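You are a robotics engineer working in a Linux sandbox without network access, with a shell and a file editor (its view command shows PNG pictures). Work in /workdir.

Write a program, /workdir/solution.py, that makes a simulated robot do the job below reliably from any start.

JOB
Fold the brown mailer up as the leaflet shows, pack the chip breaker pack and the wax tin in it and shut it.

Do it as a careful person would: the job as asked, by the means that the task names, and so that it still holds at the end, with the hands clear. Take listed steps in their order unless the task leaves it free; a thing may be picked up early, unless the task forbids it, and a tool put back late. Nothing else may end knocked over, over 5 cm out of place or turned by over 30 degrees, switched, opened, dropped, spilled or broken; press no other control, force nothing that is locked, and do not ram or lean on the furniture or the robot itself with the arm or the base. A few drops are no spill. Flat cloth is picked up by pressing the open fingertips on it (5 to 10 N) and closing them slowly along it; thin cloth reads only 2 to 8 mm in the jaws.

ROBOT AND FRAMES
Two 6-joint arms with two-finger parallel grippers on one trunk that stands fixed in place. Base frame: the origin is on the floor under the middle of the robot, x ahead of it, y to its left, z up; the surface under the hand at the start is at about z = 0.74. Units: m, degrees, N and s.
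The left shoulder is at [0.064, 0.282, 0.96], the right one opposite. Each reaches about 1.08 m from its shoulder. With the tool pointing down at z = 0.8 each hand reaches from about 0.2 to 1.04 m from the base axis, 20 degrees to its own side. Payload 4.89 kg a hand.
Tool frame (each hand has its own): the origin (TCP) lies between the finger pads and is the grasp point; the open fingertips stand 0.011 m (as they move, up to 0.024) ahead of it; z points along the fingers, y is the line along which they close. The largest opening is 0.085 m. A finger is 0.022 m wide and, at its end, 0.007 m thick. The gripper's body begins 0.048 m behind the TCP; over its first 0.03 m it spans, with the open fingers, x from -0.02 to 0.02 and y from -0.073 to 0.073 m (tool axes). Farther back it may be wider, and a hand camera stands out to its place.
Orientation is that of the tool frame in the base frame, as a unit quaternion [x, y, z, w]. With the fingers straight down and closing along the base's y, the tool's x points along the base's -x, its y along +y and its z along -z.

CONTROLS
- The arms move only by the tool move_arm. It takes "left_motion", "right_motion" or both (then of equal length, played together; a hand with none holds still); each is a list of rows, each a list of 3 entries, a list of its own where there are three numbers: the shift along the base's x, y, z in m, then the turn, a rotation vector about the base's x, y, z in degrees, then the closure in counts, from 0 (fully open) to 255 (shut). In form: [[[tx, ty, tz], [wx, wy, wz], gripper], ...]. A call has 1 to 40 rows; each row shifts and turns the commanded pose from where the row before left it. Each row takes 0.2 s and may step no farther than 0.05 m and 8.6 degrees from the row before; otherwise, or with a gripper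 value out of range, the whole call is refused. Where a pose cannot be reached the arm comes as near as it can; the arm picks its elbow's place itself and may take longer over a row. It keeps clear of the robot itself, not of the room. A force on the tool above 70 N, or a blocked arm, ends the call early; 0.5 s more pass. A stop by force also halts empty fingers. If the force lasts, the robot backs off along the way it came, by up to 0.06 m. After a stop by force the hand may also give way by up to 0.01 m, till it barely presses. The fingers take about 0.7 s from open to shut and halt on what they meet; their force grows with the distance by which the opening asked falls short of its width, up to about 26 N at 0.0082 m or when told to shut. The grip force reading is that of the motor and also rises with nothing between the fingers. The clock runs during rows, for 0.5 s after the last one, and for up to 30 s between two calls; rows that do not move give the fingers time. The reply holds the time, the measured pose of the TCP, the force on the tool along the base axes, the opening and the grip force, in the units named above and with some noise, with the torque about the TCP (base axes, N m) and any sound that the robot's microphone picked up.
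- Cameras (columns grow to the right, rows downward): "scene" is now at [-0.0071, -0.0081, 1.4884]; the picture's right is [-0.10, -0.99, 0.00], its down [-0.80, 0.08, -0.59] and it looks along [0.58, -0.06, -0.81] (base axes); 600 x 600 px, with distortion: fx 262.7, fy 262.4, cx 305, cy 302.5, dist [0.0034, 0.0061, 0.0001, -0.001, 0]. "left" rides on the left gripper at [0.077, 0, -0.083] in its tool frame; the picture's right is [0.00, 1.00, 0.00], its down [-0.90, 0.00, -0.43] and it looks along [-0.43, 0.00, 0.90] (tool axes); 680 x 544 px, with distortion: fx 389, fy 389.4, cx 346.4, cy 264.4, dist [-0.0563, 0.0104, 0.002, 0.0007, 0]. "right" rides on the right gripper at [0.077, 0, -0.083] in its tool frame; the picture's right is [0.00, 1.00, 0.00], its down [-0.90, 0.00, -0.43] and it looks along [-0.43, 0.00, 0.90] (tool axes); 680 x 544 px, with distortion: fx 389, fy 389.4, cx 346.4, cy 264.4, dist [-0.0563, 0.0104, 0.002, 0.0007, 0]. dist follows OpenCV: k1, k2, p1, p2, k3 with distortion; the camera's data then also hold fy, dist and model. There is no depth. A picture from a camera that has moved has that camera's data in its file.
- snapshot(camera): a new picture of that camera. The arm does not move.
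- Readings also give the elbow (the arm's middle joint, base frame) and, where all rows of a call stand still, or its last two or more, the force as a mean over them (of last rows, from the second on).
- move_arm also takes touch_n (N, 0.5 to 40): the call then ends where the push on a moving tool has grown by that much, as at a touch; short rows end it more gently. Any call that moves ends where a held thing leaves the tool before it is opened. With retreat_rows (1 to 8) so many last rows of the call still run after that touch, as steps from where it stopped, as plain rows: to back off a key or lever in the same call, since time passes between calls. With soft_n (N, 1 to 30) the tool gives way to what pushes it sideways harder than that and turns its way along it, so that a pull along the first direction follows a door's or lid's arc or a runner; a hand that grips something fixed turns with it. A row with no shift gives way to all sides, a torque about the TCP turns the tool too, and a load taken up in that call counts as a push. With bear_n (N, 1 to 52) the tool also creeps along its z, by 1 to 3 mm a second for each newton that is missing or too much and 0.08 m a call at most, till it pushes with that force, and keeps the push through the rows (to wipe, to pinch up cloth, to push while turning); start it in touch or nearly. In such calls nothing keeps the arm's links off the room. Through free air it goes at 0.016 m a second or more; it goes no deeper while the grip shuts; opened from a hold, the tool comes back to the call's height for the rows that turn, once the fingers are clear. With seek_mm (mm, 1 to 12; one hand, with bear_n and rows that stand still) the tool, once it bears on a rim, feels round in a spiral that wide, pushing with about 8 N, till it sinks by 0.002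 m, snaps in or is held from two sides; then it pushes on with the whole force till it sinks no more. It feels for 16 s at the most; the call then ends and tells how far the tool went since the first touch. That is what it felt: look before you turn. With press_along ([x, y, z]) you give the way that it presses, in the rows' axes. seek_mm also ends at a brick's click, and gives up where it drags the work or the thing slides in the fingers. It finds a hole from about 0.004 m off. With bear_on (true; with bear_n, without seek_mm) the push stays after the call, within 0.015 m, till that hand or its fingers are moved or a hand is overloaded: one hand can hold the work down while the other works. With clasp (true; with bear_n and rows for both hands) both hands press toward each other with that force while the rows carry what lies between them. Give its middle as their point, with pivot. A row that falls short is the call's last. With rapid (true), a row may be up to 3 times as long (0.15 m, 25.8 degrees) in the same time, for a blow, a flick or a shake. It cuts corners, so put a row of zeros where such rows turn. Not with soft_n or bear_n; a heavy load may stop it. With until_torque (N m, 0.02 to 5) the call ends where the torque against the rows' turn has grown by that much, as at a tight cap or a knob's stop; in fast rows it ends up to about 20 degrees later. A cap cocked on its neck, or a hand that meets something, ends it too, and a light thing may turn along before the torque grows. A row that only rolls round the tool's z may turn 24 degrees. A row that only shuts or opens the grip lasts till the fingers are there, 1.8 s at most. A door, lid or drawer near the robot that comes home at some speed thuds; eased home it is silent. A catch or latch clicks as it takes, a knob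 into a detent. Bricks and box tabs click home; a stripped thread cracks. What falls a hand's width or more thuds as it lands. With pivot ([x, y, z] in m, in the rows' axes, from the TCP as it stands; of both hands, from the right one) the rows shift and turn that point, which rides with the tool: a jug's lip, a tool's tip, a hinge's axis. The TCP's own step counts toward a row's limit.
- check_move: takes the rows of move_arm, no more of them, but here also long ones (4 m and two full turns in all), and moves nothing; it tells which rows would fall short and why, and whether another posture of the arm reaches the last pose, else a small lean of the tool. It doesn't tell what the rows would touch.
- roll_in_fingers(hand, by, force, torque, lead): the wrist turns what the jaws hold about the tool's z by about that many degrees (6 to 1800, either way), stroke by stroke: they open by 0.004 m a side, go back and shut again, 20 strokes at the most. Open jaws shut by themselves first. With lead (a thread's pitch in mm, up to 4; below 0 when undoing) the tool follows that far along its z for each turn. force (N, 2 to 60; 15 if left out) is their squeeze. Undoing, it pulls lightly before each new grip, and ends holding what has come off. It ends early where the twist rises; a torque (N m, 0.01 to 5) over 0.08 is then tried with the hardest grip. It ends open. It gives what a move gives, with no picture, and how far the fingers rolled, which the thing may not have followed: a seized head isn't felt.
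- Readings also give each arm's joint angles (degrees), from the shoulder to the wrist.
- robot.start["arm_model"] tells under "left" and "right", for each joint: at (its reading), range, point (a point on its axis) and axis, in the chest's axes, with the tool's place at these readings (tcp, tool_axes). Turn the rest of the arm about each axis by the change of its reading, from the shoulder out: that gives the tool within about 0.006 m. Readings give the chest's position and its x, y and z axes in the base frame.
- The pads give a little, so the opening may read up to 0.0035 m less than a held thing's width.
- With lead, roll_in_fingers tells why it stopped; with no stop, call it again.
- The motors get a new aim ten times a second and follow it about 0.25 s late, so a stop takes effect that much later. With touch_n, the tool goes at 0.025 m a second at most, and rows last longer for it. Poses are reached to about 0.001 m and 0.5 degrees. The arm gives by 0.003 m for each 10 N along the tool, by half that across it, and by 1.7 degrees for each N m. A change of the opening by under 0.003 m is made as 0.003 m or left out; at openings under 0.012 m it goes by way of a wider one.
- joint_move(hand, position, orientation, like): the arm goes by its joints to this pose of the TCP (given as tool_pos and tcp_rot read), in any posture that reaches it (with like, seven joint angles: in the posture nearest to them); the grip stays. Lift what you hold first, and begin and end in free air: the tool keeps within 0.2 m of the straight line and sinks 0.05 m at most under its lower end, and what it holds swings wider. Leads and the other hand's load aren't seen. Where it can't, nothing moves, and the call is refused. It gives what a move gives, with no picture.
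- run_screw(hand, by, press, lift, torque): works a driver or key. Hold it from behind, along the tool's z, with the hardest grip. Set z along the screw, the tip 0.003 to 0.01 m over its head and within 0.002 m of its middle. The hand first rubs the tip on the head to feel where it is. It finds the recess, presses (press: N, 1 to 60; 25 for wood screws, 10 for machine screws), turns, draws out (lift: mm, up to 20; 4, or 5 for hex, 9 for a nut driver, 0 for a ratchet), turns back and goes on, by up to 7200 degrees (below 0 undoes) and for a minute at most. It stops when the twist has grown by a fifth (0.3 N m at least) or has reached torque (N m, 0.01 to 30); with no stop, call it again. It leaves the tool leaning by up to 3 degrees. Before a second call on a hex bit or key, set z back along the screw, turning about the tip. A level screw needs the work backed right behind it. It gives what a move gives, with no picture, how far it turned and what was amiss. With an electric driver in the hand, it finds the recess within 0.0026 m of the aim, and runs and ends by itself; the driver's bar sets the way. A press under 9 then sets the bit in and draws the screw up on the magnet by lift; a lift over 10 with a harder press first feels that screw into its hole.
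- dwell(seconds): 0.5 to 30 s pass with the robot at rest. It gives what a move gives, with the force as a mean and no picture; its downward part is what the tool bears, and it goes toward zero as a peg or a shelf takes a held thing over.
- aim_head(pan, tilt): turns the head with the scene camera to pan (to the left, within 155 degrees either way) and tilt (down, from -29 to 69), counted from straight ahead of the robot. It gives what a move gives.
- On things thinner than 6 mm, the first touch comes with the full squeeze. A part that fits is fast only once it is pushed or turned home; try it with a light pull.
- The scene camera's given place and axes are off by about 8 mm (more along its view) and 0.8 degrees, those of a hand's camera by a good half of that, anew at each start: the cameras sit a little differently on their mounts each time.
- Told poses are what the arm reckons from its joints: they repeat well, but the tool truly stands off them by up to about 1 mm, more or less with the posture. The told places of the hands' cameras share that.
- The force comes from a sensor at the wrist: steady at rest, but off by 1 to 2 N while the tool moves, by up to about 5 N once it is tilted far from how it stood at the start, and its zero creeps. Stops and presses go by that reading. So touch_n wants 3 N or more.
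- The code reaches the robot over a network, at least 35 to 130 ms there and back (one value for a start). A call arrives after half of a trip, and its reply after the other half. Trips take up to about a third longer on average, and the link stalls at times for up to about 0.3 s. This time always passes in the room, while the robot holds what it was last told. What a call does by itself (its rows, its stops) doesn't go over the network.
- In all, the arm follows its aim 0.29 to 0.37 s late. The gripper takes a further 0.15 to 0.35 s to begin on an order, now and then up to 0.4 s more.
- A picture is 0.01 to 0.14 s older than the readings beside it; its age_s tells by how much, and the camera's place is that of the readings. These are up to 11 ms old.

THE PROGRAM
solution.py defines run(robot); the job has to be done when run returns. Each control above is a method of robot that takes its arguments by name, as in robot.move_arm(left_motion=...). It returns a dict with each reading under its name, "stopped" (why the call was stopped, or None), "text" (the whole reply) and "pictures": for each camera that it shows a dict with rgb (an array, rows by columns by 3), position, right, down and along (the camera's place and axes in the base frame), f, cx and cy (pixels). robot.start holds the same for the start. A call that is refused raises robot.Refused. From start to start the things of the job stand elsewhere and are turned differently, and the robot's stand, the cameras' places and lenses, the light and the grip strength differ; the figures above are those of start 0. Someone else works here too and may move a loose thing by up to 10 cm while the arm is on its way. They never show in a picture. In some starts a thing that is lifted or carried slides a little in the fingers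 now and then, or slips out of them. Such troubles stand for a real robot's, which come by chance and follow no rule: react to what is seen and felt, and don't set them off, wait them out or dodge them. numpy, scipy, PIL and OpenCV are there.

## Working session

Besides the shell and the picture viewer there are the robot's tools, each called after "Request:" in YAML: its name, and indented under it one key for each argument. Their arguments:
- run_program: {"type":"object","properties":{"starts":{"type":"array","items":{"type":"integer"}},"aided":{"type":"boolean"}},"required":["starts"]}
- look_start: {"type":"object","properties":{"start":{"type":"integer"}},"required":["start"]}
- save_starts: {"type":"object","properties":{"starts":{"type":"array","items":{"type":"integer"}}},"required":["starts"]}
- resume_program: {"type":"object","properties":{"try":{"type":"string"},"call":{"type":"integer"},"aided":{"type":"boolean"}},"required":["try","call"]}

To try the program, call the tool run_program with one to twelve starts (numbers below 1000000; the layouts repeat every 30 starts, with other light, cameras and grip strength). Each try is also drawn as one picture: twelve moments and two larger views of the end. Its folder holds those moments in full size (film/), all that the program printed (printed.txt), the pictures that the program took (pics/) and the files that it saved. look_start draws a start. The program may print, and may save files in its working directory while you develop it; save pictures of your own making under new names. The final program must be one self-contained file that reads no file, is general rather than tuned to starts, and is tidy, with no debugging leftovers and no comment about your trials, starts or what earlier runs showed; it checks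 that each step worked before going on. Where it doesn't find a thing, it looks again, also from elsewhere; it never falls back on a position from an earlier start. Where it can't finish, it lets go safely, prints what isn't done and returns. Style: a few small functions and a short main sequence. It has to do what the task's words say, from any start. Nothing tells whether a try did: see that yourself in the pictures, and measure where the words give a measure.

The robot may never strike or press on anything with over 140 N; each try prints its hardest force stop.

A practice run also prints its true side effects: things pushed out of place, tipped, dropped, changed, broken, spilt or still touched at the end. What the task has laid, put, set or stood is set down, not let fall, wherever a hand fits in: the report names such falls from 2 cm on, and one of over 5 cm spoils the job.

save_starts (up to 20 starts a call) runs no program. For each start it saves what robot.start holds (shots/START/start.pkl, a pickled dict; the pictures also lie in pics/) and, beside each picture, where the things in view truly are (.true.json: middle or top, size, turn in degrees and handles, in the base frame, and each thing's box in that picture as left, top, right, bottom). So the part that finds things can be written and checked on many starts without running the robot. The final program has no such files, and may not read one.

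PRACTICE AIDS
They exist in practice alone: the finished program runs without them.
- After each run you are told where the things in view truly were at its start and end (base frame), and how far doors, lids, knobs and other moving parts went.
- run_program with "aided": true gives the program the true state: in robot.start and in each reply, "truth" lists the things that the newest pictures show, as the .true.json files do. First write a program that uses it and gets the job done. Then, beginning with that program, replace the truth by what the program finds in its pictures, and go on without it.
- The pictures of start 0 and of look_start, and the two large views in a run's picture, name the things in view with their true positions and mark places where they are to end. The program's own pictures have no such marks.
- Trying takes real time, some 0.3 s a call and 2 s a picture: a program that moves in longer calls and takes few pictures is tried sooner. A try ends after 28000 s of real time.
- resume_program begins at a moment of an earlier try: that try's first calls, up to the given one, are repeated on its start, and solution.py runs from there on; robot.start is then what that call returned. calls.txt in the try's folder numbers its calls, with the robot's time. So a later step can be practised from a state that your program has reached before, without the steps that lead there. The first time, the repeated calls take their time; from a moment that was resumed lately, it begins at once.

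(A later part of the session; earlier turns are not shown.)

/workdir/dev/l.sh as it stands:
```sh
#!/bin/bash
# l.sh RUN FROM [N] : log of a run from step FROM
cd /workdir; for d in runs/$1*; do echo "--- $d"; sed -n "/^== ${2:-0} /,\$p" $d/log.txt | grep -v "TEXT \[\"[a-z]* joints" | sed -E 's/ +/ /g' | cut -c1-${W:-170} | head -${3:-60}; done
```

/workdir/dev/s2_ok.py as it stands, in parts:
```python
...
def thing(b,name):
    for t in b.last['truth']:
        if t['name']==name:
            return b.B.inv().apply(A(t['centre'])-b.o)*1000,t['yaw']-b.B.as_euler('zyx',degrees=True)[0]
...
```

Request:
run_program:
  starts: [1,4,11,18,9,28]
  aided: true

```text
start 1: the program ran to its end; ended at 856 s after 382 calls; force stops 0; side effects: none; picture: runs/046_start1/film.png
truly, at the start (base frame, m): brown mailer middle [0.402, -0.019, 0.741], turned -88.0 degrees; chip breaker pack middle [0.592, 0.2, 0.748], turned -13.0 degrees; brown mailer inside top [0.406, -0.019, 0.743], turned -88.0 degrees; wax tin middle [0.635, -0.208, 0.748], turned 15.0 degrees; brown mailer left lid wing middle [0.564, 0.096, 0.741], turned to 0.0 degrees (shut 90.0, open 0.0); brown mailer left back ear middle [0.48, 0.103, 0.741], turned to 0.0 degrees (shut 90.0, open 0.0); brown mailer left wall top middle [0.396, 0.142, 0.741], turned to 0.0 degrees (shut 90.0, open 0.0); brown mailer left inner wall middle [0.395, 0.174, 0.741], turned to 0.0 degrees (shut 90.0, open 0.0); brown mailer left outer wall middle [0.397, 0.109, 0.741], turned to -0.0 degrees (shut 90.0, open 0.0); brown mailer lid middle [0.567, -0.013, 0.741], turned to -0.0 degrees (shut 90.0, open 0.0); brown mailer back wall middle [0.486, -0.016, 0.741], turned to -0.0 degrees (shut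 90.0, open 0.0); mailer leaflet middle [0.806, -0.058, 0.873], turned -89.0 degrees; brown mailer tuck flap middle [0.645, -0.01, 0.741], turned to -0.0 degrees (shut 90.0, open 0.0); brown mailer right lid wing middle [0.572, -0.121, 0.741], turned to 0.0 degrees (shut 90.0, open 0.0); ball of twine middle [0.855, -0.36, 0.775], turned -90.0 degrees; brown mailer left front ear middle [0.315, 0.097, 0.741], turned to -0.0 degrees (shut 90.0, open 0.0)
truly, at the end (base frame, m): brown mailer middle [0.446, -0.03, 0.741], turned -91.0 degrees; chip breaker pack middle [0.443, -0.029, 0.751], turned -90.0 degrees; brown mailer inside top [0.45, -0.03, 0.743], turned -91.0 degrees; wax tin middle [0.449, -0.029, 0.767], turned 16.0 degrees; brown mailer right wall top middle [0.444, -0.125, 0.8], turned to 91.9 degrees (shut 90.0, open 0.0); brown mailer left wall top middle [0.447, 0.065, 0.801], turned to 89.7 degrees (shut 90.0, open 0.0); brown mailer right outer wall middle [0.444, -0.129, 0.771], turned to 89.5 degrees (shut 90.0, open 0.0); brown mailer right lid wing middle [0.445, -0.115, 0.777], turned to 96.1 degrees (shut 90.0, open 0.0); brown mailer left outer wall middle [0.447, 0.068, 0.771], turned to 89.5 degrees (shut 90.0, open 0.0); brown mailer left lid wing middle [0.448, 0.054, 0.777], turned to 96.0 degrees (shut 90.0, open 0.0); brown mailer right inner wall middle [0.444, -0.122, 0.771], turned to 87.4 degrees (shut 90.0, open 0.0); brown mailer right back ear middle [0.474, -0.126, 0.769], turned to 89.5 degrees (shut 90.0, open 0.0); brown mailer left inner wall middle [0.447, 0.061, 0.772], turned to 89.6 degrees (shut 90.0, open 0.0); brown mailer right front ear middle [0.414, -0.125, 0.77], turned to 89.5 degrees (shut 90.0, open 0.0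); brown mailer lid middle [0.446, -0.03, 0.798], turned to 91.2 degrees (shut 90.0, open 0.0); brown mailer back wall middle [0.499, -0.031, 0.771], turned to 91.2 degrees (shut 90.0, open 0.0)
truly, parts that move: brown mailer left lid wing turns from 90 (shut) to 0 (open) degrees: 0 at the start, 0 to 163.2 on the way, 96 at the end; brown mailer left back ear turns from 90 (shut) to 0 (open) degrees: 0 at the start, -1.2 to 153.4 on the way, 90.6 at the end; brown mailer left wall top turns from 90 (shut) to 0 (open) degrees: 0 at the start, 0 to 97.4 on the way, 89.7 at the end; brown mailer left inner wall turns from 90 (shut) to 0 (open) degrees: 0 at the start, 0 to 112.5 on the way, 89.6 at the end; brown mailer left outer wall turns from 90 (shut) to 0 (open) degrees: -0 at the start, -0.2 to 90.5 on the way, 89.5 at the end; brown mailer lid turns from 90 (shut) to 0 (open) degrees: -0 at the start, -9.8 to 91.2 on the way, 91.2 at the end; brown mailer back wall turns from 90 (shut) to 0 (open) degrees: -0 at the start, -0 to 135.2 on the way, 91.2 at the end; brown mailer tuck flap turns from 90 (shut) to 0 (open) degrees: -0 at the start, -0 to 109.2 on the way, 88.3 at the end
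The mailer is folded, packed and shut.

start 4: the program ran to its end; ended at 29 s after 19 calls; force stops 0; side effects: none; picture: runs/046_start4/film.png
truly, at the start (base frame, m): brown mailer middle [0.357, 0.01, 0.741], turned -108.0 degrees; chip breaker pack middle [0.507, 0.306, 0.748], turned 119.0 degrees; brown mailer inside top [0.361, 0.009, 0.743], turned -108.0 degrees; wax tin middle [0.394, -0.211, 0.748], turned 60.0 degrees; short lattice strip middle [0.453, 0.407, 0.75], turned -2.0 degrees; mailer leaflet middle [0.736, -0.025, 0.873], turned -83.0 degrees; brown mailer right lid wing middle [0.481, -0.144, 0.741], turned to 0.0 degrees (shut 90.0, open 0.0); short lattice strip middle [0.457, 0.453, 0.75], turned -1.0 degrees; brown mailer tuck flap middle [0.588, -0.065, 0.741], turned to -0.0 degrees (shut 90.0, open 0.0); brown mailer lid middle [0.514, -0.041, 0.741], turned to -0.0 degrees (shut 90.0, open 0.0); brown mailer left inner wall middle [0.417, 0.194, 0.741], turned to 0.0 degrees (shut 90.0, open 0.0); short lattice strip middle [0.461, 0.499, 0.75], turned 0.0 degrees; brown mailer right back ear middle [0.398, -0.128, 0.741], turned to 0.0 degrees (shut 90.0, open 0.0); brown mailer back wall middle [0.436, -0.016, 0.741], turned to -0.0 degrees (shut 90.0, open 0.0); brown mailer left lid wing middle [0.548, 0.062, 0.741], turned to 0.0 degrees (shut 90.0, open 0.0); brown mailer left back ear middle [0.472, 0.098, 0.741], turned to 0.0 degrees (shut 90.0, open 0.0)
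truly, at the end (base frame, m): brown mailer middle [0.357, 0.01, 0.741], turned -108.0 degrees; chip breaker pack middle [0.507, 0.306, 0.748], turned 119.0 degrees; brown mailer inside top [0.361, 0.009, 0.743], turned -108.0 degrees; wax tin middle [0.394, -0.211, 0.748], turned 60.0 degrees; brown mailer left inner wall middle [0.417, 0.194, 0.741], turned to 0.0 degrees (shut 90.0, open 0.0); brown mailer right inner wall middle [0.297, -0.173, 0.741], turned to 0.0 degrees (shut 90.0, open 0.0); brown mailer left wall top middle [0.407, 0.163, 0.741], turned to 0.0 degrees (shut 90.0, open 0.0); brown mailer right wall top middle [0.307, -0.143, 0.741], turned to 0.0 degrees (shut 90.0, open 0.0); brown mailer right outer wall middle [0.317, -0.111, 0.741], turned to -0.0 degrees (shut 90.0, open 0.0); brown mailer left outer wall middle [0.397, 0.132, 0.741], turned to -0.0 degrees (shut 90.0, open 0.0); brown mailer right back ear middle [0.398, -0.128, 0.741], turned to 0.0 degrees (shut 90.0, open 0.0); brown mailer left back ear middle [0.472, 0.098, 0.741], turned to 0.0 degrees (shut 90.0, open 0.0); brown mailer right front ear middle [0.242, -0.077, 0.741], turned to -0.0 degrees (shut 90.0, open 0.0); brown mailer left front ear middle [0.316, 0.149, 0.741], turned to -0.0 degrees (shut 90.0, open 0.0); brown mailer right lid wing middle [0.481, -0.144, 0.741], turned to 0.0 degrees (shut 90.0, open 0.0); brown mailer left lid wing middle [0.548, 0.062, 0.741], turned to 0.0 degrees (shut 90.0, open 0.0)
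truly, parts that move: brown mailer right lid wing turns from 90 (shut) to 0 (open) degrees: 0 at the start, 0 to 0 on the way, 0 at the end; brown mailer tuck flap turns from 90 (shut) to 0 (open) degrees: -0 at the start, -0 to -0 on the way, -0 at the end; brown mailer lid turns from 90 (shut) to 0 (open) degrees: -0 at the start, -0 to -0 on the way, -0 at the end; brown mailer left inner wall turns from 90 (shut) to 0 (open) degrees: 0 at the start, 0 to 0 on the way, 0 at the end; brown mailer right back ear turns from 90 (shut) to 0 (open) degrees: 0 at the start, 0 to 0 on the way, 0 at the end; brown mailer back wall turns from 90 (shut) to 0 (open) degrees: -0 at the start, -0 to -0 on the way, -0 at the end; brown mailer left lid wing turns from 90 (shut) to 0 (open) degrees: 0 at the start, 0 to 0 on the way, 0 at the end; brown mailer left back ear turns from 90 (shut) to 0 (open) degrees: 0 at the start, 0 to 0 on the way, 0 at the end

start 11: the program did not end by itself; ended at 26291 s after 27633 calls; force stops 0; side effects: none; picture: runs/046_start11/film.png
truly, at the start (base frame, m): brown mailer middle [0.325, -0.061, 0.741], turned -123.0 degrees; chip breaker pack middle [0.48, 0.229, 0.748], turned -161.0 degrees; brown mailer inside top [0.328, -0.063, 0.743], turned -123.0 degrees; wax tin middle [0.662, -0.294, 0.748], turned 105.0 degrees; ball of twine middle [0.805, -0.31, 0.775], turned -90.0 degrees; brown mailer tuck flap middle [0.529, -0.194, 0.741], turned to -0.0 degrees (shut 90.0, open 0.0); mailer leaflet middle [0.77, 0.025, 0.873], turned -88.0 degrees; brown mailer lid middle [0.463, -0.151, 0.741], turned to -0.0 degrees (shut 90.0, open 0.0); brown mailer right lid wing middle [0.404, -0.242, 0.741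], turned to 0.0 degrees (shut 90.0, open 0.0); brown mailer left lid wing middle [0.523, -0.061, 0.741], turned to 0.0 degrees (shut 90.0, open 0.0); brown mailer left inner wall middle [0.431, 0.101, 0.741], turned to 0.0 degrees (shut 90.0, open 0.0); brown mailer left wall top middle [0.413, 0.074, 0.741], turned to 0.0 degrees (shut 90.0, open 0.0); brown mailer left back ear middle [0.459, -0.006, 0.741], turned to 0.0 degrees (shut 90.0, open 0.0); brown mailer left outer wall middle [0.395, 0.046, 0.741], turned to -0.0 degrees (shut 90.0, open 0.0); brown mailer back wall middle [0.395, -0.106, 0.741], turned to -0.0 degrees (shut 90.0, open 0.0); brown mailer right back ear middle [0.329, -0.205, 0.741], turned to 0.0 degrees (shut 90.0, open 0.0)
truly, at the end (base frame, m): brown mailer middle [0.325, -0.061, 0.741], turned -123.0 degrees; chip breaker pack middle [0.48, 0.229, 0.748], turned -161.0 degrees; brown mailer inside top [0.328, -0.063, 0.743], turned -123.0 degrees; wax tin middle [0.662, -0.294, 0.748], turned 105.0 degrees; brown mailer left outer wall middle [0.395, 0.046, 0.741], turned to -0.0 degrees (shut 90.0, open 0.0); brown mailer left wall top middle [0.413, 0.074, 0.741], turned to 0.0 degrees (shut 90.0, open 0.0); brown mailer left inner wall middle [0.431, 0.101, 0.741], turned to 0.0 degrees (shut 90.0, open 0.0); brown mailer right wall top middle [0.237, -0.195, 0.741], turned to 0.0 degrees (shut 90.0, open 0.0); brown mailer right outer wall middle [0.255, -0.168, 0.741], turned to -0.0 degrees (shut 90.0, open 0.0); brown mailer right inner wall middle [0.219, -0.222, 0.741], turned to 0.0 degrees (shut 90.0, open 0.0); brown mailer left back ear middle [0.459, -0.006, 0.741], turned to 0.0 degrees (shut 90.0, open 0.0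); brown mailer left front ear middle [0.321, 0.084, 0.741], turned to -0.0 degrees (shut 90.0, open 0.0); brown mailer right back ear middle [0.329, -0.205, 0.741], turned to 0.0 degrees (shut 90.0, open 0.0); brown mailer right front ear middle [0.191, -0.115, 0.741], turned to -0.0 degrees (shut 90.0, open 0.0); brown mailer left lid wing middle [0.523, -0.061, 0.741], turned to 0.0 degrees (shut 90.0, open 0.0); brown mailer back wall middle [0.395, -0.106, 0.741], turned to -0.0 degrees (shut 90.0, open 0.0)
truly, parts that move: brown mailer tuck flap turns from 90 (shut) to 0 (open) degrees: -0 at the start, -0 to -0 on the way, -0 at the end; brown mailer lid turns from 90 (shut) to 0 (open) degrees: -0 at the start, -0 to -0 on the way, -0 at the end; brown mailer right lid wing turns from 90 (shut) to 0 (open) degrees: 0 at the start, 0 to 0 on the way, 0 at the end; brown mailer left lid wing turns from 90 (shut) to 0 (open) degrees: 0 at the start, 0 to 0 on the way, 0 at the end; brown mailer left inner wall turns from 90 (shut) to 0 (open) degrees: 0 at the start, 0 to 0 on the way, 0 at the end; brown mailer left wall top turns from 90 (shut) to 0 (open) degrees: 0 at the start, 0 to 0 on the way, 0 at the end; brown mailer left back ear turns from 90 (shut) to 0 (open) degrees: 0 at the start, 0 to 0 on the way, 0 at the end; brown mailer left outer wall turns from 90 (shut) to 0 (open) degrees: -0 at the start, -0 to -0 on the way, -0 at the end

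start 18: the program did not end by itself; ended at 18919 s after 18494 calls; force stops 0; side effects: mailer right side is still touched; picture: runs/046_start18/film.png
truly, at the start (base frame, m): brown mailer middle [0.344, 0.088, 0.741], turned -52.0 degrees; chip breaker pack middle [0.548, 0.366, 0.748], turned 17.0 degrees; brown mailer inside top [0.348, 0.09, 0.743], turned -52.0 degrees; wax tin middle [0.484, -0.181, 0.748], turned 163.0 degrees; brown mailer right inner wall middle [0.462, -0.066, 0.741], turned to 0.0 degrees (shut 90.0, open 0.0); brown mailer right wall top middle [0.442, -0.04, 0.741], turned to 0.0 degrees (shut 90.0, open 0.0); brown mailer right back ear middle [0.482, 0.044, 0.741], turned to 0.0 degrees (shut 90.0, open 0.0); mailer leaflet middle [0.755, 0.072, 0.873], turned -90.0 degrees; brown mailer right outer wall middle [0.422, -0.014, 0.741], turned to -0.0 degrees (shut 90.0, open 0.0); short lattice strip middle [0.453, 0.507, 0.75], turned -2.0 degrees; brown mailer right lid wing middle [0.542, 0.103, 0.741], turned to 0.0 degrees (shut 90.0, open 0.0); brown mailer tuck flap middle [0.538, 0.236, 0.741], turned to -0.0 degrees (shut 90.0, open 0.0); short lattice strip middle [0.457, 0.553, 0.75], turned -1.0 degrees; brown mailer right front ear middle [0.351, -0.057, 0.741], turned to -0.0 degrees (shut 90.0, open 0.0); brown mailer left lid wing middle [0.41, 0.275, 0.741], turned to 0.0 degrees (shut 90.0, open 0.0); short lattice strip middle [0.461, 0.599, 0.75], turned 0.0 degrees
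truly, at the end (base frame, m): brown mailer middle [0.345, 0.088, 0.742], turned -52.0 degrees; chip breaker pack middle [0.548, 0.366, 0.748], turned 17.0 degrees; brown mailer inside top [0.348, 0.09, 0.743], turned -52.0 degrees; brown mailer right wall top middle [0.443, -0.04, 0.741], turned to 0.5 degrees (shut 90.0, open 0.0); brown mailer right outer wall middle [0.423, -0.014, 0.741], turned to -0.1 degrees (shut 90.0, open 0.0); brown mailer right inner wall middle [0.463, -0.065, 0.742], turned to -0.1 degrees (shut 90.0, open 0.0); brown mailer right front ear middle [0.352, -0.056, 0.741], turned to 0.0 degrees (shut 90.0, open 0.0); brown mailer right back ear middle [0.482, 0.044, 0.742], turned to 0.0 degrees (shut 90.0, open 0.0); brown mailer left wall top middle [0.247, 0.215, 0.742], turned to -0.0 degrees (shut 90.0, open 0.0); brown mailer left outer wall middle [0.267, 0.189, 0.742], turned to -0.0 degrees (shut 90.0, open 0.0); brown mailer left inner wall middle [0.227, 0.241, 0.742], turned to -0.0 degrees (shut 90.0, open 0.0); brown mailer left front ear middle [0.207, 0.131, 0.742], turned to -0.0 degrees (shut 90.0, open 0.0); brown mailer left back ear middle [0.337, 0.232, 0.742], turned to -0.0 degrees (shut 90.0, open 0.0); brown mailer front wall middle [0.279, 0.037, 0.741], turned to 0.0 degrees (shut 90.0, open 0.0); brown mailer back wall middle [0.411, 0.139, 0.742], turned to -0.0 degrees (shut 90.0, open 0.0); brown mailer right lid wing middle [0.543, 0.103, 0.741], turned to 0.0 degrees (shut 90.0, open 0.0)
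truly, parts that move: brown mailer right inner wall turns from 90 (shut) to 0 (open) degrees: 0 at the start, -0.1 to 0 on the way, -0.1 at the end; brown mailer right wall top turns from 90 (shut) to 0 (open) degrees: 0 at the start, 0 to 0.5 on the way, 0.5 at the end; brown mailer right back ear turns from 90 (shut) to 0 (open) degrees: 0 at the start, 0 to 0 on the way, 0 at the end; brown mailer right outer wall turns from 90 (shut) to 0 (open) degrees: -0 at the start, -0.1 to -0 on the way, -0.1 at the end; brown mailer right lid wing turns from 90 (shut) to 0 (open) degrees: 0 at the start, 0 to 0 on the way, 0 at the end; brown mailer tuck flap turns from 90 (shut) to 0 (open) degrees: -0 at the start, -0 to -0 on the way, -0 at the end; brown mailer right front ear turns from 90 (shut) to 0 (open) degrees: -0 at the start, -0 to -0 on the way, 0 at the end; brown mailer left lid wing turns from 90 (shut) to 0 (open) degrees: 0 at the start, 0 to 0 on the way, 0 at the end

start 9: the program ran to its end; ended at 913 s after 409 calls; force stops 0; side effects: none; picture: runs/046_start9/film.png
truly, at the start (base frame, m): brown mailer middle [0.559, 0.063, 0.741], turned -118.0 degrees; chip breaker pack middle [0.908, 0.114, 0.748], turned -134.0 degrees; brown mailer inside top [0.563, 0.061, 0.743], turned -118.0 degrees; wax tin middle [0.484, -0.226, 0.748], turned -124.0 degrees; brown mailer right lid wing middle [0.655, -0.111, 0.741], turned to 0.0 degrees (shut 90.0, open 0.0); brown mailer right back ear middle [0.576, -0.08, 0.741], turned to 0.0 degrees (shut 90.0, open 0.0); mailer leaflet middle [0.862, -0.191, 0.873], turned -144.0 degrees; brown mailer right inner wall middle [0.469, -0.108, 0.741], turned to 0.0 degrees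 (shut 90.0, open 0.0); brown mailer left inner wall middle [0.65, 0.233, 0.741], turned to 0.0 degrees (shut 90.0, open 0.0); brown mailer right wall top middle [0.484, -0.079, 0.741], turned to 0.0 degrees (shut 90.0, open 0.0); brown mailer left wall top middle [0.635, 0.205, 0.741], turned to 0.0 degrees (shut 90.0, open 0.0); brown mailer left front ear middle [0.543, 0.206, 0.741], turned to -0.0 degrees (shut 90.0, open 0.0); brown mailer right outer wall middle [0.499, -0.05, 0.741], turned to -0.0 degrees (shut 90.0, open 0.0); brown mailer left outer wall middle [0.62, 0.176, 0.741], turned to -0.0 degrees (shut 90.0, open 0.0); brown mailer lid middle [0.706, -0.015, 0.741], turned to -0.0 degrees (shut 90.0, open 0.0); ball of twine middle [0.704, -0.435, 0.775], turned -135.0 degrees
truly, at the end (base frame, m): brown mailer middle [0.61, 0.031, 0.741], turned -106.0 degrees; chip breaker pack middle [0.606, 0.031, 0.751], turned -104.0 degrees; brown mailer inside top [0.614, 0.029, 0.743], turned -106.0 degrees; wax tin middle [0.613, 0.032, 0.767], turned -124.0 degrees; brown mailer left wall top middle [0.637, 0.122, 0.801], turned to 88.7 degrees (shut 90.0, open 0.0); brown mailer right wall top middle [0.584, -0.061, 0.801], turned to 87.3 degrees (shut 90.0, open 0.0); brown mailer left lid wing middle [0.634, 0.112, 0.779], turned to 96.0 degrees (shut 90.0, open 0.0); brown mailer right lid wing middle [0.587, -0.05, 0.779], turned to 98.9 degrees (shut 90.0, open 0.0); brown mailer left outer wall middle [0.637, 0.125, 0.771], turned to 89.5 degrees (shut 90.0, open 0.0); brown mailer right outer wall middle [0.583, -0.064, 0.771], turned to 89.5 degrees (shut 90.0, open 0.0); brown mailer left inner wall middle [0.636, 0.118, 0.772], turned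 to 90.6 degrees (shut 90.0, open 0.0); brown mailer right inner wall middle [0.585, -0.057, 0.772], turned to 92.0 degrees (shut 90.0, open 0.0); brown mailer right back ear middle [0.613, -0.069, 0.769], turned to 89.5 degrees (shut 90.0, open 0.0); brown mailer right front ear middle [0.555, -0.052, 0.77], turned to 89.5 degrees (shut 90.0, open 0.0); brown mailer lid middle [0.611, 0.03, 0.8], turned to 89.2 degrees (shut 90.0, open 0.0); brown mailer back wall middle [0.662, 0.016, 0.771], turned to 91.2 degrees (shut 90.0, open 0.0)
truly, parts that move: brown mailer right lid wing turns from 90 (shut) to 0 (open) degrees: 0 at the start, -1.5 to 167 on the way, 98.9 at the end; brown mailer right back ear turns from 90 (shut) to 0 (open) degrees: 0 at the start, -1 to 152.3 on the way, 89.5 at the end; brown mailer right inner wall turns from 90 (shut) to 0 (open) degrees: 0 at the start, -0.1 to 116 on the way, 92 at the end; brown mailer left inner wall turns from 90 (shut) to 0 (open) degrees: 0 at the start, 0 to 110.6 on the way, 90.6 at the end; brown mailer right wall top turns from 90 (shut) to 0 (open) degrees: 0 at the start, 0 to 98.5 on the way, 87.3 at the end; brown mailer left wall top turns from 90 (shut) to 0 (open) degrees: 0 at the start, 0 to 97.9 on the way, 88.7 at the end; brown mailer left front ear turns from 90 (shut) to 0 (open) degrees: -0 at the start, -0.2 to 158.5 on the way, 90.5 at the end; brown mailer right outer wall turns from 90 (shut) to 0 (open) degrees: -0 at the start, -0.1 to 90.5 on the way, 89.5 at the end
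lock_side: the ears give way
The mailer is folded, packed and shut.

start 28: the program ran to its end; ended at 53 s after 31 calls; force stops 0; side effects: none; picture: runs/046_start28/film.png
truly, at the start (base frame, m): brown mailer middle [0.658, 0.009, 0.741], turned -98.0 degrees; chip breaker pack middle [0.833, 0.181, 0.748], turned -8.0 degrees; brown mailer inside top [0.662, 0.008, 0.743], turned -98.0 degrees; wax tin middle [0.428, -0.188, 0.748], turned -173.0 degrees; brown mailer left front ear middle [0.594, 0.138, 0.741], turned to -0.0 degrees (shut 90.0, open 0.0); brown mailer right front ear middle [0.56, -0.097, 0.741], turned to -0.0 degrees (shut 90.0, open 0.0); brown mailer right inner wall middle [0.631, -0.183, 0.741], turned to 0.0 degrees (shut 90.0, open 0.0); brown mailer left wall top middle [0.681, 0.168, 0.741], turned to 0.0 degrees (shut 90.0, open 0.0); brown mailer left inner wall middle [0.686, 0.2, 0.741], turned to 0.0 degrees (shut 90.0, open 0.0); brown mailer right wall top middle [0.636, -0.151, 0.741], turned to 0.0 degrees (shut 90.0, open 0.0); brown mailer left outer wall middle [0.676, 0.135, 0.741], turned to -0.0 degrees (shut 90.0, open 0.0); brown mailer right outer wall middle [0.64, -0.118, 0.741], turned to -0.0 degrees (shut 90.0, open 0.0); brown mailer front wall middle [0.576, 0.02, 0.741], turned to 0.0 degrees (shut 90.0, open 0.0); brown mailer right back ear middle [0.723, -0.12, 0.741], turned to 0.0 degrees (shut 90.0, open 0.0); brown mailer left back ear middle [0.756, 0.115, 0.741], turned to 0.0 degrees (shut 90.0, open 0.0); brown mailer back wall middle [0.741, -0.003, 0.741], turned to -0.0 degrees (shut 90.0, open 0.0)
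truly, at the end (base frame, m): brown mailer middle [0.618, -0.084, 0.742], turned -80.0 degrees; chip breaker pack middle [0.833, 0.181, 0.748], turned -8.0 degrees; brown mailer inside top [0.622, -0.083, 0.743], turned -80.0 degrees; wax tin middle [0.428, -0.188, 0.748], turned -173.0 degrees; mailer leaflet middle [0.86, -0.336, 0.873], turned -130.0 degrees; brown mailer left inner wall middle [0.586, 0.107, 0.742], turned to -0.0 degrees (shut 90.0, open 0.0); brown mailer right inner wall middle [0.65, -0.274, 0.742], turned to 0.0 degrees (shut 90.0, open 0.0); brown mailer left wall top middle [0.591, 0.075, 0.742], turned to 0.6 degrees (shut 90.0, open 0.0); brown mailer right wall top middle [0.645, -0.242, 0.742], turned to 0.1 degrees (shut 90.0, open 0.0); brown mailer left outer wall middle [0.597, 0.043, 0.742], turned to -0.0 degrees (shut 90.0, open 0.0); brown mailer right outer wall middle [0.64, -0.21, 0.742], turned to -0.0 degrees (shut 90.0, open 0.0); brown mailer left back ear middle [0.679, 0.047, 0.742], turned to 0.0 degrees (shut 90.0, open 0.0); brown mailer right back ear middle [0.719, -0.187, 0.742], turned to 0.0 degrees (shut 90.0, open 0.0); brown mailer left front ear middle [0.517, 0.02, 0.742], turned to 0.1 degrees (shut 90.0, open 0.0); brown mailer right front ear middle [0.557, -0.214, 0.742], turned to 0.0 degrees (shut 90.0, open 0.0); brown mailer left lid wing middle [0.764, 0.051, 0.742], turned to 0.0 degrees (shut 90.0, open 0.0)
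truly, parts that move: brown mailer left front ear turns from 90 (shut) to 0 (open) degrees: -0 at the start, -0 to 0.1 on the way, 0.1 at the end; brown mailer right front ear turns from 90 (shut) to 0 (open) degrees: -0 at the start, -0 to -0 on the way, 0 at the end; brown mailer right inner wall turns from 90 (shut) to 0 (open) degrees: 0 at the start, 0 to 0 on the way, 0 at the end; brown mailer left wall top turns from 90 (shut) to 0 (open) degrees: 0 at the start, 0 to 0.6 on the way, 0.6 at the end; brown mailer left inner wall turns from 90 (shut) to 0 (open) degrees: 0 at the start, 0 to 0 on the way, -0 at the end; brown mailer right wall top turns from 90 (shut) to 0 (open) degrees: 0 at the start, 0 to 0.3 on the way, 0.1 at the end; brown mailer left outer wall turns from 90 (shut) to 0 (open) degrees: -0 at the start, -0 to -0 on the way, -0 at the end; brown mailer right outer wall turns from 90 (shut) to 0 (open) degrees: -0 at the start, -0 to -0 on the way, -0 at the end
```

```bash
cd /workdir; cat > dev/s.sh <<'E'
#!/bin/bash
# s.sh RUN : only the unusual lines of each log
cd /workdir; for d in runs/$1*; do echo "--- $d"; awk '/^== /{st=$2} /^!!|MOVED|STOP|SHORT|TEXT|inhand|^END|Error|Traceback/{print st": "$0} /^   look/{if (match($0,/\[0\.[0-6][0-9]?(, [0-9.]+)?\]/)) print st": "$0}' $d/log.txt | grep -v "held thing.*withdraw\|MOVED.*brown mailer.*slide\|MOVED.*\(pack\|tin\) by.*\(carry\|put_down\)" | sed -E 's/ +/ /g; s/; the commanded pose is now the measured one//; s/stopped in //; s/, approached as far as the arm can//' | cut -c1-${W:-190} | head -${2:-25}; done
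E
chmod +x dev/s.sh; dev/s.sh 046
```

```text
--- runs/046_start1
14: inhand #268 chip breaker pack [ 1.8 -0.4 19. ] tilt 0
15: inhand #299 wax tin [ 1.8 0. 17. ] tilt 0
15: inhand #302 chip breaker pack [ 6.8 -0. 46.2] tilt 0
15: inhand #303 chip breaker pack [ 7.1 -0.1 33.1] tilt 0
19: STOP #371 row 25 (right hand): the held thing left the tool shut_lid:1142
19: !! The mailer is folded, packed and shut.
19: END #382 t=856 bacwal=91 frowal=89 Lbacear=91 Lfroear=91 Linnwal=90 Loutwal=90 Lwaltop=90 Lwin=96 lid=91 Rbacear=90 Rfroear=90 Rinnwal=87 Routwal=90 Rwaltop=92 Rwin=96 tuc=88
--- runs/046_start11
0: TEXT ["right hand out of reach: row 14 (row 14: the arm would meet the robot's body; short by 0.019 m and 0.0 degrees)"] make_room:670>slide:653
0: TEXT ["right hand out of reach: row 1 (row 1: the arm would meet the robot's body; short by 0.025 m and 0.0 degrees)"] make_room:670>slide:655>press:704
0: TEXT ["right hand out of reach: row 1 (row 1: the arm would meet the robot's body; short by 0.025 m and 0.0 degrees)"] make_room:670>slide:655>press:704
0: TEXT ["right hand out of reach: row 1 (row 1: the arm would meet the robot's body; short by 0.025 m and 0.0 degrees)"] make_room:670>slide:655>press:704
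0: TEXT ["right hand out of reach: row 1 (row 1: the arm would meet the robot's body; short by 0.025 m and 0.0 degrees)"] make_room:670>slide:655>press:704
0: TEXT ["right hand out of reach: row 1 (row 1: the arm would meet the robot's body; short by 0.025 m and 0.0 degrees)"] make_room:670>slide:655>press:704
0: TEXT ["right hand out of reach: row 1 (row 1: the arm would meet the robot's body; short by 0.025 m and 0.0 degrees)"] make_room:670>slide:655>press:704
0: TEXT ["right hand out of reach: row 1 (row 1: the arm would meet the robot's body; short by 0.025 m and 0.0 degrees)"] make_room:670>slide:655>press:704
0: TEXT ["right hand out of reach: row 1 (row 1: the arm would meet the robot's body; short by 0.025 m and 0.0 degrees)"] make_room:670>slide:655>press:704
0: TEXT ["right hand out of reach: row 1 (row 1: the arm would meet the robot's body; short by 0.025 m and 0.0 degrees)"] make_room:670>slide:655>press:704
0: TEXT ["right hand out of reach: row 1 (row 1: the arm would meet the robot's body; short by 0.025 m and 0.0 degrees)"] make_room:670>slide:655>press:704
0: TEXT ["right hand out of reach: row 1 (row 1: the arm would meet the robot's body; short by 0.025 m and 0.0 degrees)"] make_room:670>slide:655>press:704
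0: TEXT ["right hand out of reach: row 1 (row 1: the arm would meet the robot's body; short by 0.025 m and 0.0 degrees)"] make_room:670>slide:655>press:704
0: TEXT ["right hand out of reach: row 1 (row 1: the arm would meet the robot's body; short by 0.025 m and 0.0 degrees)"] make_room:670>slide:655>press:704
0: TEXT ["right hand out of reach: row 1 (row 1: the arm would meet the robot's body; short by 0.025 m and 0.0 degrees)"] make_room:670>slide:655>press:704
0: TEXT ["right hand out of reach: row 1 (row 1: the arm would meet the robot's body; short by 0.025 m and 0.0 degrees)"] make_room:670>slide:655>press:704
0: TEXT ["right hand out of reach: row 1 (row 1: the arm would meet the robot's body; short by 0.025 m and 0.0 degrees)"] make_room:670>slide:655>press:704
0: TEXT ["right hand out of reach: row 1 (row 1: the arm would meet the robot's body; short by 0.025 m and 0.0 degrees)"] make_room:670>slide:655>press:704
0: TEXT ["right hand out of reach: row 1 (row 1: the arm would meet the robot's body; short by 0.025 m and 0.0 degrees)"] make_room:670>slide:655>press:704
0: TEXT ["right hand out of reach: row 1 (row 1: the arm would meet the robot's body; short by 0.025 m and 0.0 degrees)"] make_room:670>slide:655>press:704
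0: TEXT ["right hand out of reach: row 1 (row 1: the arm would meet the robot's body; short by 0.025 m and 0.0 degrees)"] make_room:670>slide:655>press:704
0: TEXT ["right hand out of reach: row 1 (row 1: the arm would meet the robot's body; short by 0.025 m and 0.0 degrees)"] make_room:670>slide:655>press:704
0: TEXT ["right hand out of reach: row 1 (row 1: the arm would meet the robot's body; short by 0.025 m and 0.0 degrees)"] make_room:670>slide:655>press:704
0: TEXT ["right hand out of reach: row 1 (row 1: the arm would meet the robot's body; short by 0.025 m and 0.0 degrees)"] make_room:670>slide:655>press:704
0: TEXT ["right hand out of reach: row 1 (row 1: the arm would meet the robot's body; short by 0.025 m and 0.0 degrees)"] make_room:670>slide:655>press:704
--- runs/046_start18
0: TEXT ["left hand out of reach: row 14 (row 14: the arm would meet the robot's body; short by 0.038 m and 0.0 degrees)"] make_room:670>slide:653
0: TEXT ["left hand out of reach: row 1 (row 1: the arm would meet the robot's body; short by 0.035 m and 0.0 degrees)"] make_room:670>slide:655>press:704
0: TEXT ["left hand out of reach: row 1 (row 1: the arm would meet the robot's body; short by 0.035 m and 0.0 degrees)"] make_room:670>slide:655>press:704
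0: TEXT ["left hand out of reach: row 1 (row 1: the arm would meet the robot's body; short by 0.035 m and 0.0 degrees)"] make_room:670>slide:655>press:704
0: TEXT ["left hand out of reach: row 1 (row 1: the arm would meet the robot's body; short by 0.035 m and 0.0 degrees)"] make_room:670>slide:655>press:704
0: TEXT ["left hand out of reach: row 1 (row 1: the arm would meet the robot's body; short by 0.035 m and 0.0 degrees)"] make_room:670>slide:655>press:704
0: TEXT ["left hand out of reach: row 1 (row 1: the arm would meet the robot's body; short by 0.035 m and 0.0 degrees)"] make_room:670>slide:655>press:704
0: TEXT ["left hand out of reach: row 1 (row 1: the arm would meet the robot's body; short by 0.035 m and 0.0 degrees)"] make_room:670>slide:655>press:704
0: TEXT ["left hand out of reach: row 1 (row 1: the arm would meet the robot's body; short by 0.035 m and 0.0 degrees)"] make_room:670>slide:655>press:704
0: TEXT ["left hand out of reach: row 1 (row 1: the arm would meet the robot's body; short by 0.035 m and 0.0 degrees)"] make_room:670>slide:655>press:704
0: TEXT ["left hand out of reach: row 1 (row 1: the arm would meet the robot's body; short by 0.035 m and 0.0 degrees)"] make_room:670>slide:655>press:704
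0: TEXT ["left hand out of reach: row 1 (row 1: the arm would meet the robot's body; short by 0.035 m and 0.0 degrees)"] make_room:670>slide:655>press:704
0: TEXT ["left hand out of reach: row 1 (row 1: the arm would meet the robot's body; short by 0.035 m and 0.0 degrees)"] make_room:670>slide:655>press:704
0: TEXT ["left hand out of reach: row 1 (row 1: the arm would meet the robot's body; short by 0.035 m and 0.0 degrees)"] make_room:670>slide:655>press:704
0: TEXT ["left hand out of reach: row 1 (row 1: the arm would meet the robot's body; short by 0.035 m and 0.0 degrees)"] make_room:670>slide:655>press:704
0: TEXT ["left hand out of reach: row 1 (row 1: the arm would meet the robot's body; short by 0.035 m and 0.0 degrees)"] make_room:670>slide:655>press:704
0: TEXT ["left hand out of reach: row 1 (row 1: the arm would meet the robot's body; short by 0.035 m and 0.0 degrees)"] make_room:670>slide:655>press:704
0: TEXT ["left hand out of reach: row 1 (row 1: the arm would meet the robot's body; short by 0.035 m and 0.0 degrees)"] make_room:670>slide:655>press:704
0: TEXT ["left hand out of reach: row 1 (row 1: the arm would meet the robot's body; short by 0.035 m and 0.0 degrees)"] make_room:670>slide:655>press:704
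0: TEXT ["left hand out of reach: row 1 (row 1: the arm would meet the robot's body; short by 0.035 m and 0.0 degrees)"] make_room:670>slide:655>press:704
0: TEXT ["left hand out of reach: row 1 (row 1: the arm would meet the robot's body; short by 0.035 m and 0.0 degrees)"] make_room:670>slide:655>press:704
0: TEXT ["left hand out of reach: row 1 (row 1: the arm would meet the robot's body; short by 0.035 m and 0.0 degrees)"] make_room:670>slide:655>press:704
0: TEXT ["left hand out of reach: row 1 (row 1: the arm would meet the robot's body; short by 0.035 m and 0.0 degrees)"] make_room:670>slide:655>press:704
0: TEXT ["left hand out of reach: row 1 (row 1: the arm would meet the robot's body; short by 0.035 m and 0.0 degrees)"] make_room:670>slide:655>press:704
0: TEXT ["left hand out of reach: row 1 (row 1: the arm would meet the robot's body; short by 0.035 m and 0.0 degrees)"] make_room:670>slide:655>press:704
--- runs/046_start28
2: Traceback (most recent call last):
2: ValueError: need at least one array to concatenate
2: END #31 t=53 bacwal=-0 frowal=0 Lbacear=0 Lfroear=0 Linnwal=-0 Loutwal=-0 Lwaltop=1 Lwin=0 lid=0 Rbacear=0 Rfroear=0 Rinnwal=0 Routwal=-0 Rwaltop=0 Rwin=0 tuc=-0
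--- runs/046_start4
2: Traceback (most recent call last):
2: ValueError: need at least one array to concatenate
2: END #19 t=29 bacwal=-0 frowal=0 Lbacear=0 Lfroear=-0 Linnwal=0 Loutwal=-0 Lwaltop=0 Lwin=0 lid=-0 Rbacear=0 Rfroear=-0 Rinnwal=0 Routwal=-0 Rwaltop=0 Rwin=0 tuc=-0
--- runs/046_start9
11: !! lock_side: the ears give way
13: STOP #256 row 20 (right hand): the held thing left the tool lock_side:939
14: inhand #296 chip breaker pack [-1.5 0.3 19. ] tilt 0
14: inhand #300 chip breaker pack [-1.3 -0.5 19.3] tilt 1
15: inhand #327 wax tin [ 1.2 0.3 15.7] tilt 0
15: inhand #330 chip breaker pack [ 5.8 -2.6 44.7] tilt 0
15: inhand #331 chip breaker pack [ 6.5 -2.7 31.6] tilt 0
19: !! The mailer is folded, packed and shut.
19: END #409 t=913 bacwal=91 frowal=89 Lbacear=90 Lfroear=90 Linnwal=91 Loutwal=90 Lwaltop=89 Lwin=96 lid=89 Rbacear=90 Rfroear=90 Rinnwal=92 Routwal=90 Rwaltop=87 Rwin=99 tuc=90
```

```bash
cd /workdir
df -h /workdir | tail -1; du -sh runs/046_start11 runs; ls -la --time-style=full-iso runs/046_start1/state_00.txt runs/046_start1/state_19.txt runs/046_start1/log.txt runs/046_start9/log.txt | cut -c30-; grep -A14 Traceback runs/046_start4/log.txt | tail -6; W=220 dev/l.sh 046_start9 7 22;  grep -n "ears give" -B3 runs/046_start9/log.txt | head; grep "hold_ears" runs/046_start9/vlog.txt | sed -E 's/ +/ /g' | cut -c1-190; grep "hold_ears" runs/046_start1/vlog.txt | sed -E 's/ +/ /g' | cut -c1-190
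```

```text
/dev/vda        252G  2.2G   79G   3% /
18M	runs/046_start11
652M	runs
 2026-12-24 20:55:59.848469676 +0000 runs/046_start1/log.txt
 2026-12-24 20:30:53.944866534 +0000 runs/046_start1/state_00.txt
 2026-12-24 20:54:11.639117928 +0000 runs/046_start1/state_19.txt
 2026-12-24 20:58:05.635107419 +0000 runs/046_start9/log.txt
    ~~~~~~~~^^^^^^^^^^^^^^^^
  File "solution.py", line 1161, in attempt
    return step(bench, *arguments)
  File "solution.py", line 1026, in clear_away
    side = side_of(bench, thing)
  File "solution.py", line 965, in side_of
--- runs/046_start9
== 7 make_room_at_sides () #96 t=202
 look r #98 err [ 0.7 -1.2 0.2] [0.97] 
 MOVED #108 brown mailer by [ 30. -25. 1.] yaw 13.0 tilt 0 make_room_at_sides:679>slide:658
 look r #111 err [ 0.6 -0.3 0.3] [0.94] 
== 8 fold_ears (1,) #113 t=227
 look r #119 err [ 0.6 -0.6 0.2] [0.97] 
 look r #130 err [ 0.9 -1. 0.4] [0.96] Rfroear=92(93) Rbacear=92(90)
== 9 fold_ears (-1,) #132 t=285
 look l #139 err [-1.1 -1.1 -0.1] [0.93] 
 look l #150 err [-1.4 -0.9 -0. ] [0.94] Lfroear=92(94) Lbacear=92(91)
== 10 raise_side (-1,) #152 t=345
 look l #159 err [-1.4 -1.2 -0.1] [0.92] 
 look l #173 err [-1.1 -0.9 -0. ] [0.93] Loutwal=41(41)
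== 11 lock_side (-1,) #175 t=398
 look r #177 err [ 0.6 -0.5 0.4] [0.93] 
!! lock_side: the ears give way
 look r #191 err [ 0.5 -1.2 -0.3] [0.93] frowal=79(92) bacwal=77(91)
 look l #200 err [-1.3 -0.8 -0.3] [0.92] 
 #210 heard: click, click lock_side:941
 look l #219 err [-1.6 -0.2 -0.3] [0.9] Loutwal=89(90)
== 12 raise_side (1,) #221 t=532
 look r #227 err [0.3 0.4 0.1] [0.97] 
34-   look l #173 err [-1.1 -0.9 -0. ] [0.93] Loutwal=41(41)
35-== 11 lock_side (-1,) #175 t=398
36-   look r #177 err [ 0.6 -0.5  0.4] [0.93] 
37:!! lock_side: the ears give way
#176 lock_side:932>hold_ears:891>look:620>view_from:594 r [201. 10.7 279.7] F[-0.5 -0. -0.3] w0.0 
#178 lock_side:932>hold_ears:892 r [95.2 0.3 71. ] F[-0.1 0.6 -0.2] w60.8 
#179 lock_side:932>hold_ears:895 r [94.7 0.4 49. ] F[-1.2 -0.9 6.9] w22.7 bacwal=87 frowal=85 lid=-4 Rwin=-1
#180 lock_side:932>hold_ears:896>push:544 r [94.5 0.7 48.7] F[ 0.1 -1.2 9. ] w22.7 
#181 lock_side:932>hold_ears:896>push:544 r [94.4 0.6 48.4] F[ 0.7 -0.7 10.6] w22.7 
#182 lock_side:932>hold_ears:896>push:544 r [94.2 0.5 47.4] F[ 0.8 -0.8 11.4] w24.1 bacwal=89 frowal=87 lid=-7
#183 lock_side:932>hold_ears:896>push:544 r [94.2 0.6 46.9] F[-0.8 -0.7 12. ] w24.5 
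#184 lock_side:932>hold_ears:896>push:544 r [94.1 0.8 45.9] F[-0.5 -0.8 12.6] w24.8 bacwal=91 frowal=89 lid=-10
#185 lock_side:932>hold_ears:896>push:544 r [94.2 1.2 45.2] F[-0.2 -0.9 12.6] w25.2 
#186 lock_side:932>hold_ears:896>push:544 r [94. 1. 43.9] F[ 1.3 -0.4 11.7] w25.2 frowal=92
#187 lock_side:932>hold_ears:896>push:544 r [94.1 1.2 43.7] F[-0.4 -0.7 12.5] w25.6 
#190 lock_side:932>hold_ears:891>look:620>view_from:594 r [200.3 10.7 280.2] F[-0.2 -0. 0. ] w0.0 
#192 lock_side:932>hold_ears:892 r [95. -0.5 71.6] F[0.6 0.1 0. ] w61.2 bacwal=78 frowal=79
#193 lock_side:932>hold_ears:895 r [94.9 1.1 49. ] F[0. 0.7 6.8] w22.3 bacwal=88 frowal=84 lid=-4
#194 lock_side:932>hold_ears:896>push:544 r [94.7 1.2 48.8] F[ 0.7 -0.8 8.9] w22.3 
#195 lock_side:932>hold_ears:896>push:544 r [94.6 1. 48.1] F[ 1. -0.9 11.6] w22.7 lid=-6
#196 lock_side:932>hold_ears:896>push:544 r [94.5 0.8 47.3] F[-1.1 -1. 11.7] w23.8 bacwal=90 frowal=87
#197 lock_side:932>hold_ears:896>push:544 r [94.3 0.8 46.9] F[ 1. -1. 12.4] w24.1 lid=-8
#198 lock_side:932>hold_ears:896>push:544 r [94.2 2. 46. ] F[-0.7 -0.8 13.1] w24.5 frowal=88 lid=-10
#199 lock_side:932>hold_ears:899>look:620>view_from:594 r [94.4 2. 45.7] F[-0.6 -0.8 12.5] w24.5 l [-200. 10.1 278.7] F[ 0.1 -0.6 -0.9] w0.0 
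#171 lock_side:932>hold_ears:891>look:620>view_from:594 r [199.3 10.5 279.4] F[-0.5 -0. 0.2] w0.0 
#173 lock_side:932>hold_ears:892 r [94.5 -0. 71.3] F[-0.1 -0.1 0.2] w61.2 
#174 lock_side:932>hold_ears:895 r [94.7 0.8 49.6] F[ 0.7 -1.6 9.1] w22.1 bacwal=88 frowal=86 lid=-5 Rwin=-1
#175 lock_side:932>hold_ears:896>push:544 r [94.6 0.7 49.4] F[ 1. -0.7 9.8] w22.1 
#176 lock_side:932>hold_ears:896>push:544 r [94.4 0.9 48.2] F[ 1.6 -1.4 12. ] w22.3 lid=-7
#177 lock_side:932>hold_ears:896>push:544 r [94.3 1.4 47.4] F[ 1.3 -1.7 12.9] w23.6 bacwal=90 frowal=88 lid=-9
#178 lock_side:932>hold_ears:896>push:544 r [94.3 1.3 47.3] F[ 1.2 -1.3 13. ] w23.6 
#179 lock_side:932>hold_ears:899>look:620>view_from:594 r [94.2 1.3 47.3] F[ 1.2 -1.4 12.8] w23.6 l [-200.6 11.3 279.5] F[-0.4 -1.2 0.8] w0.0 
```

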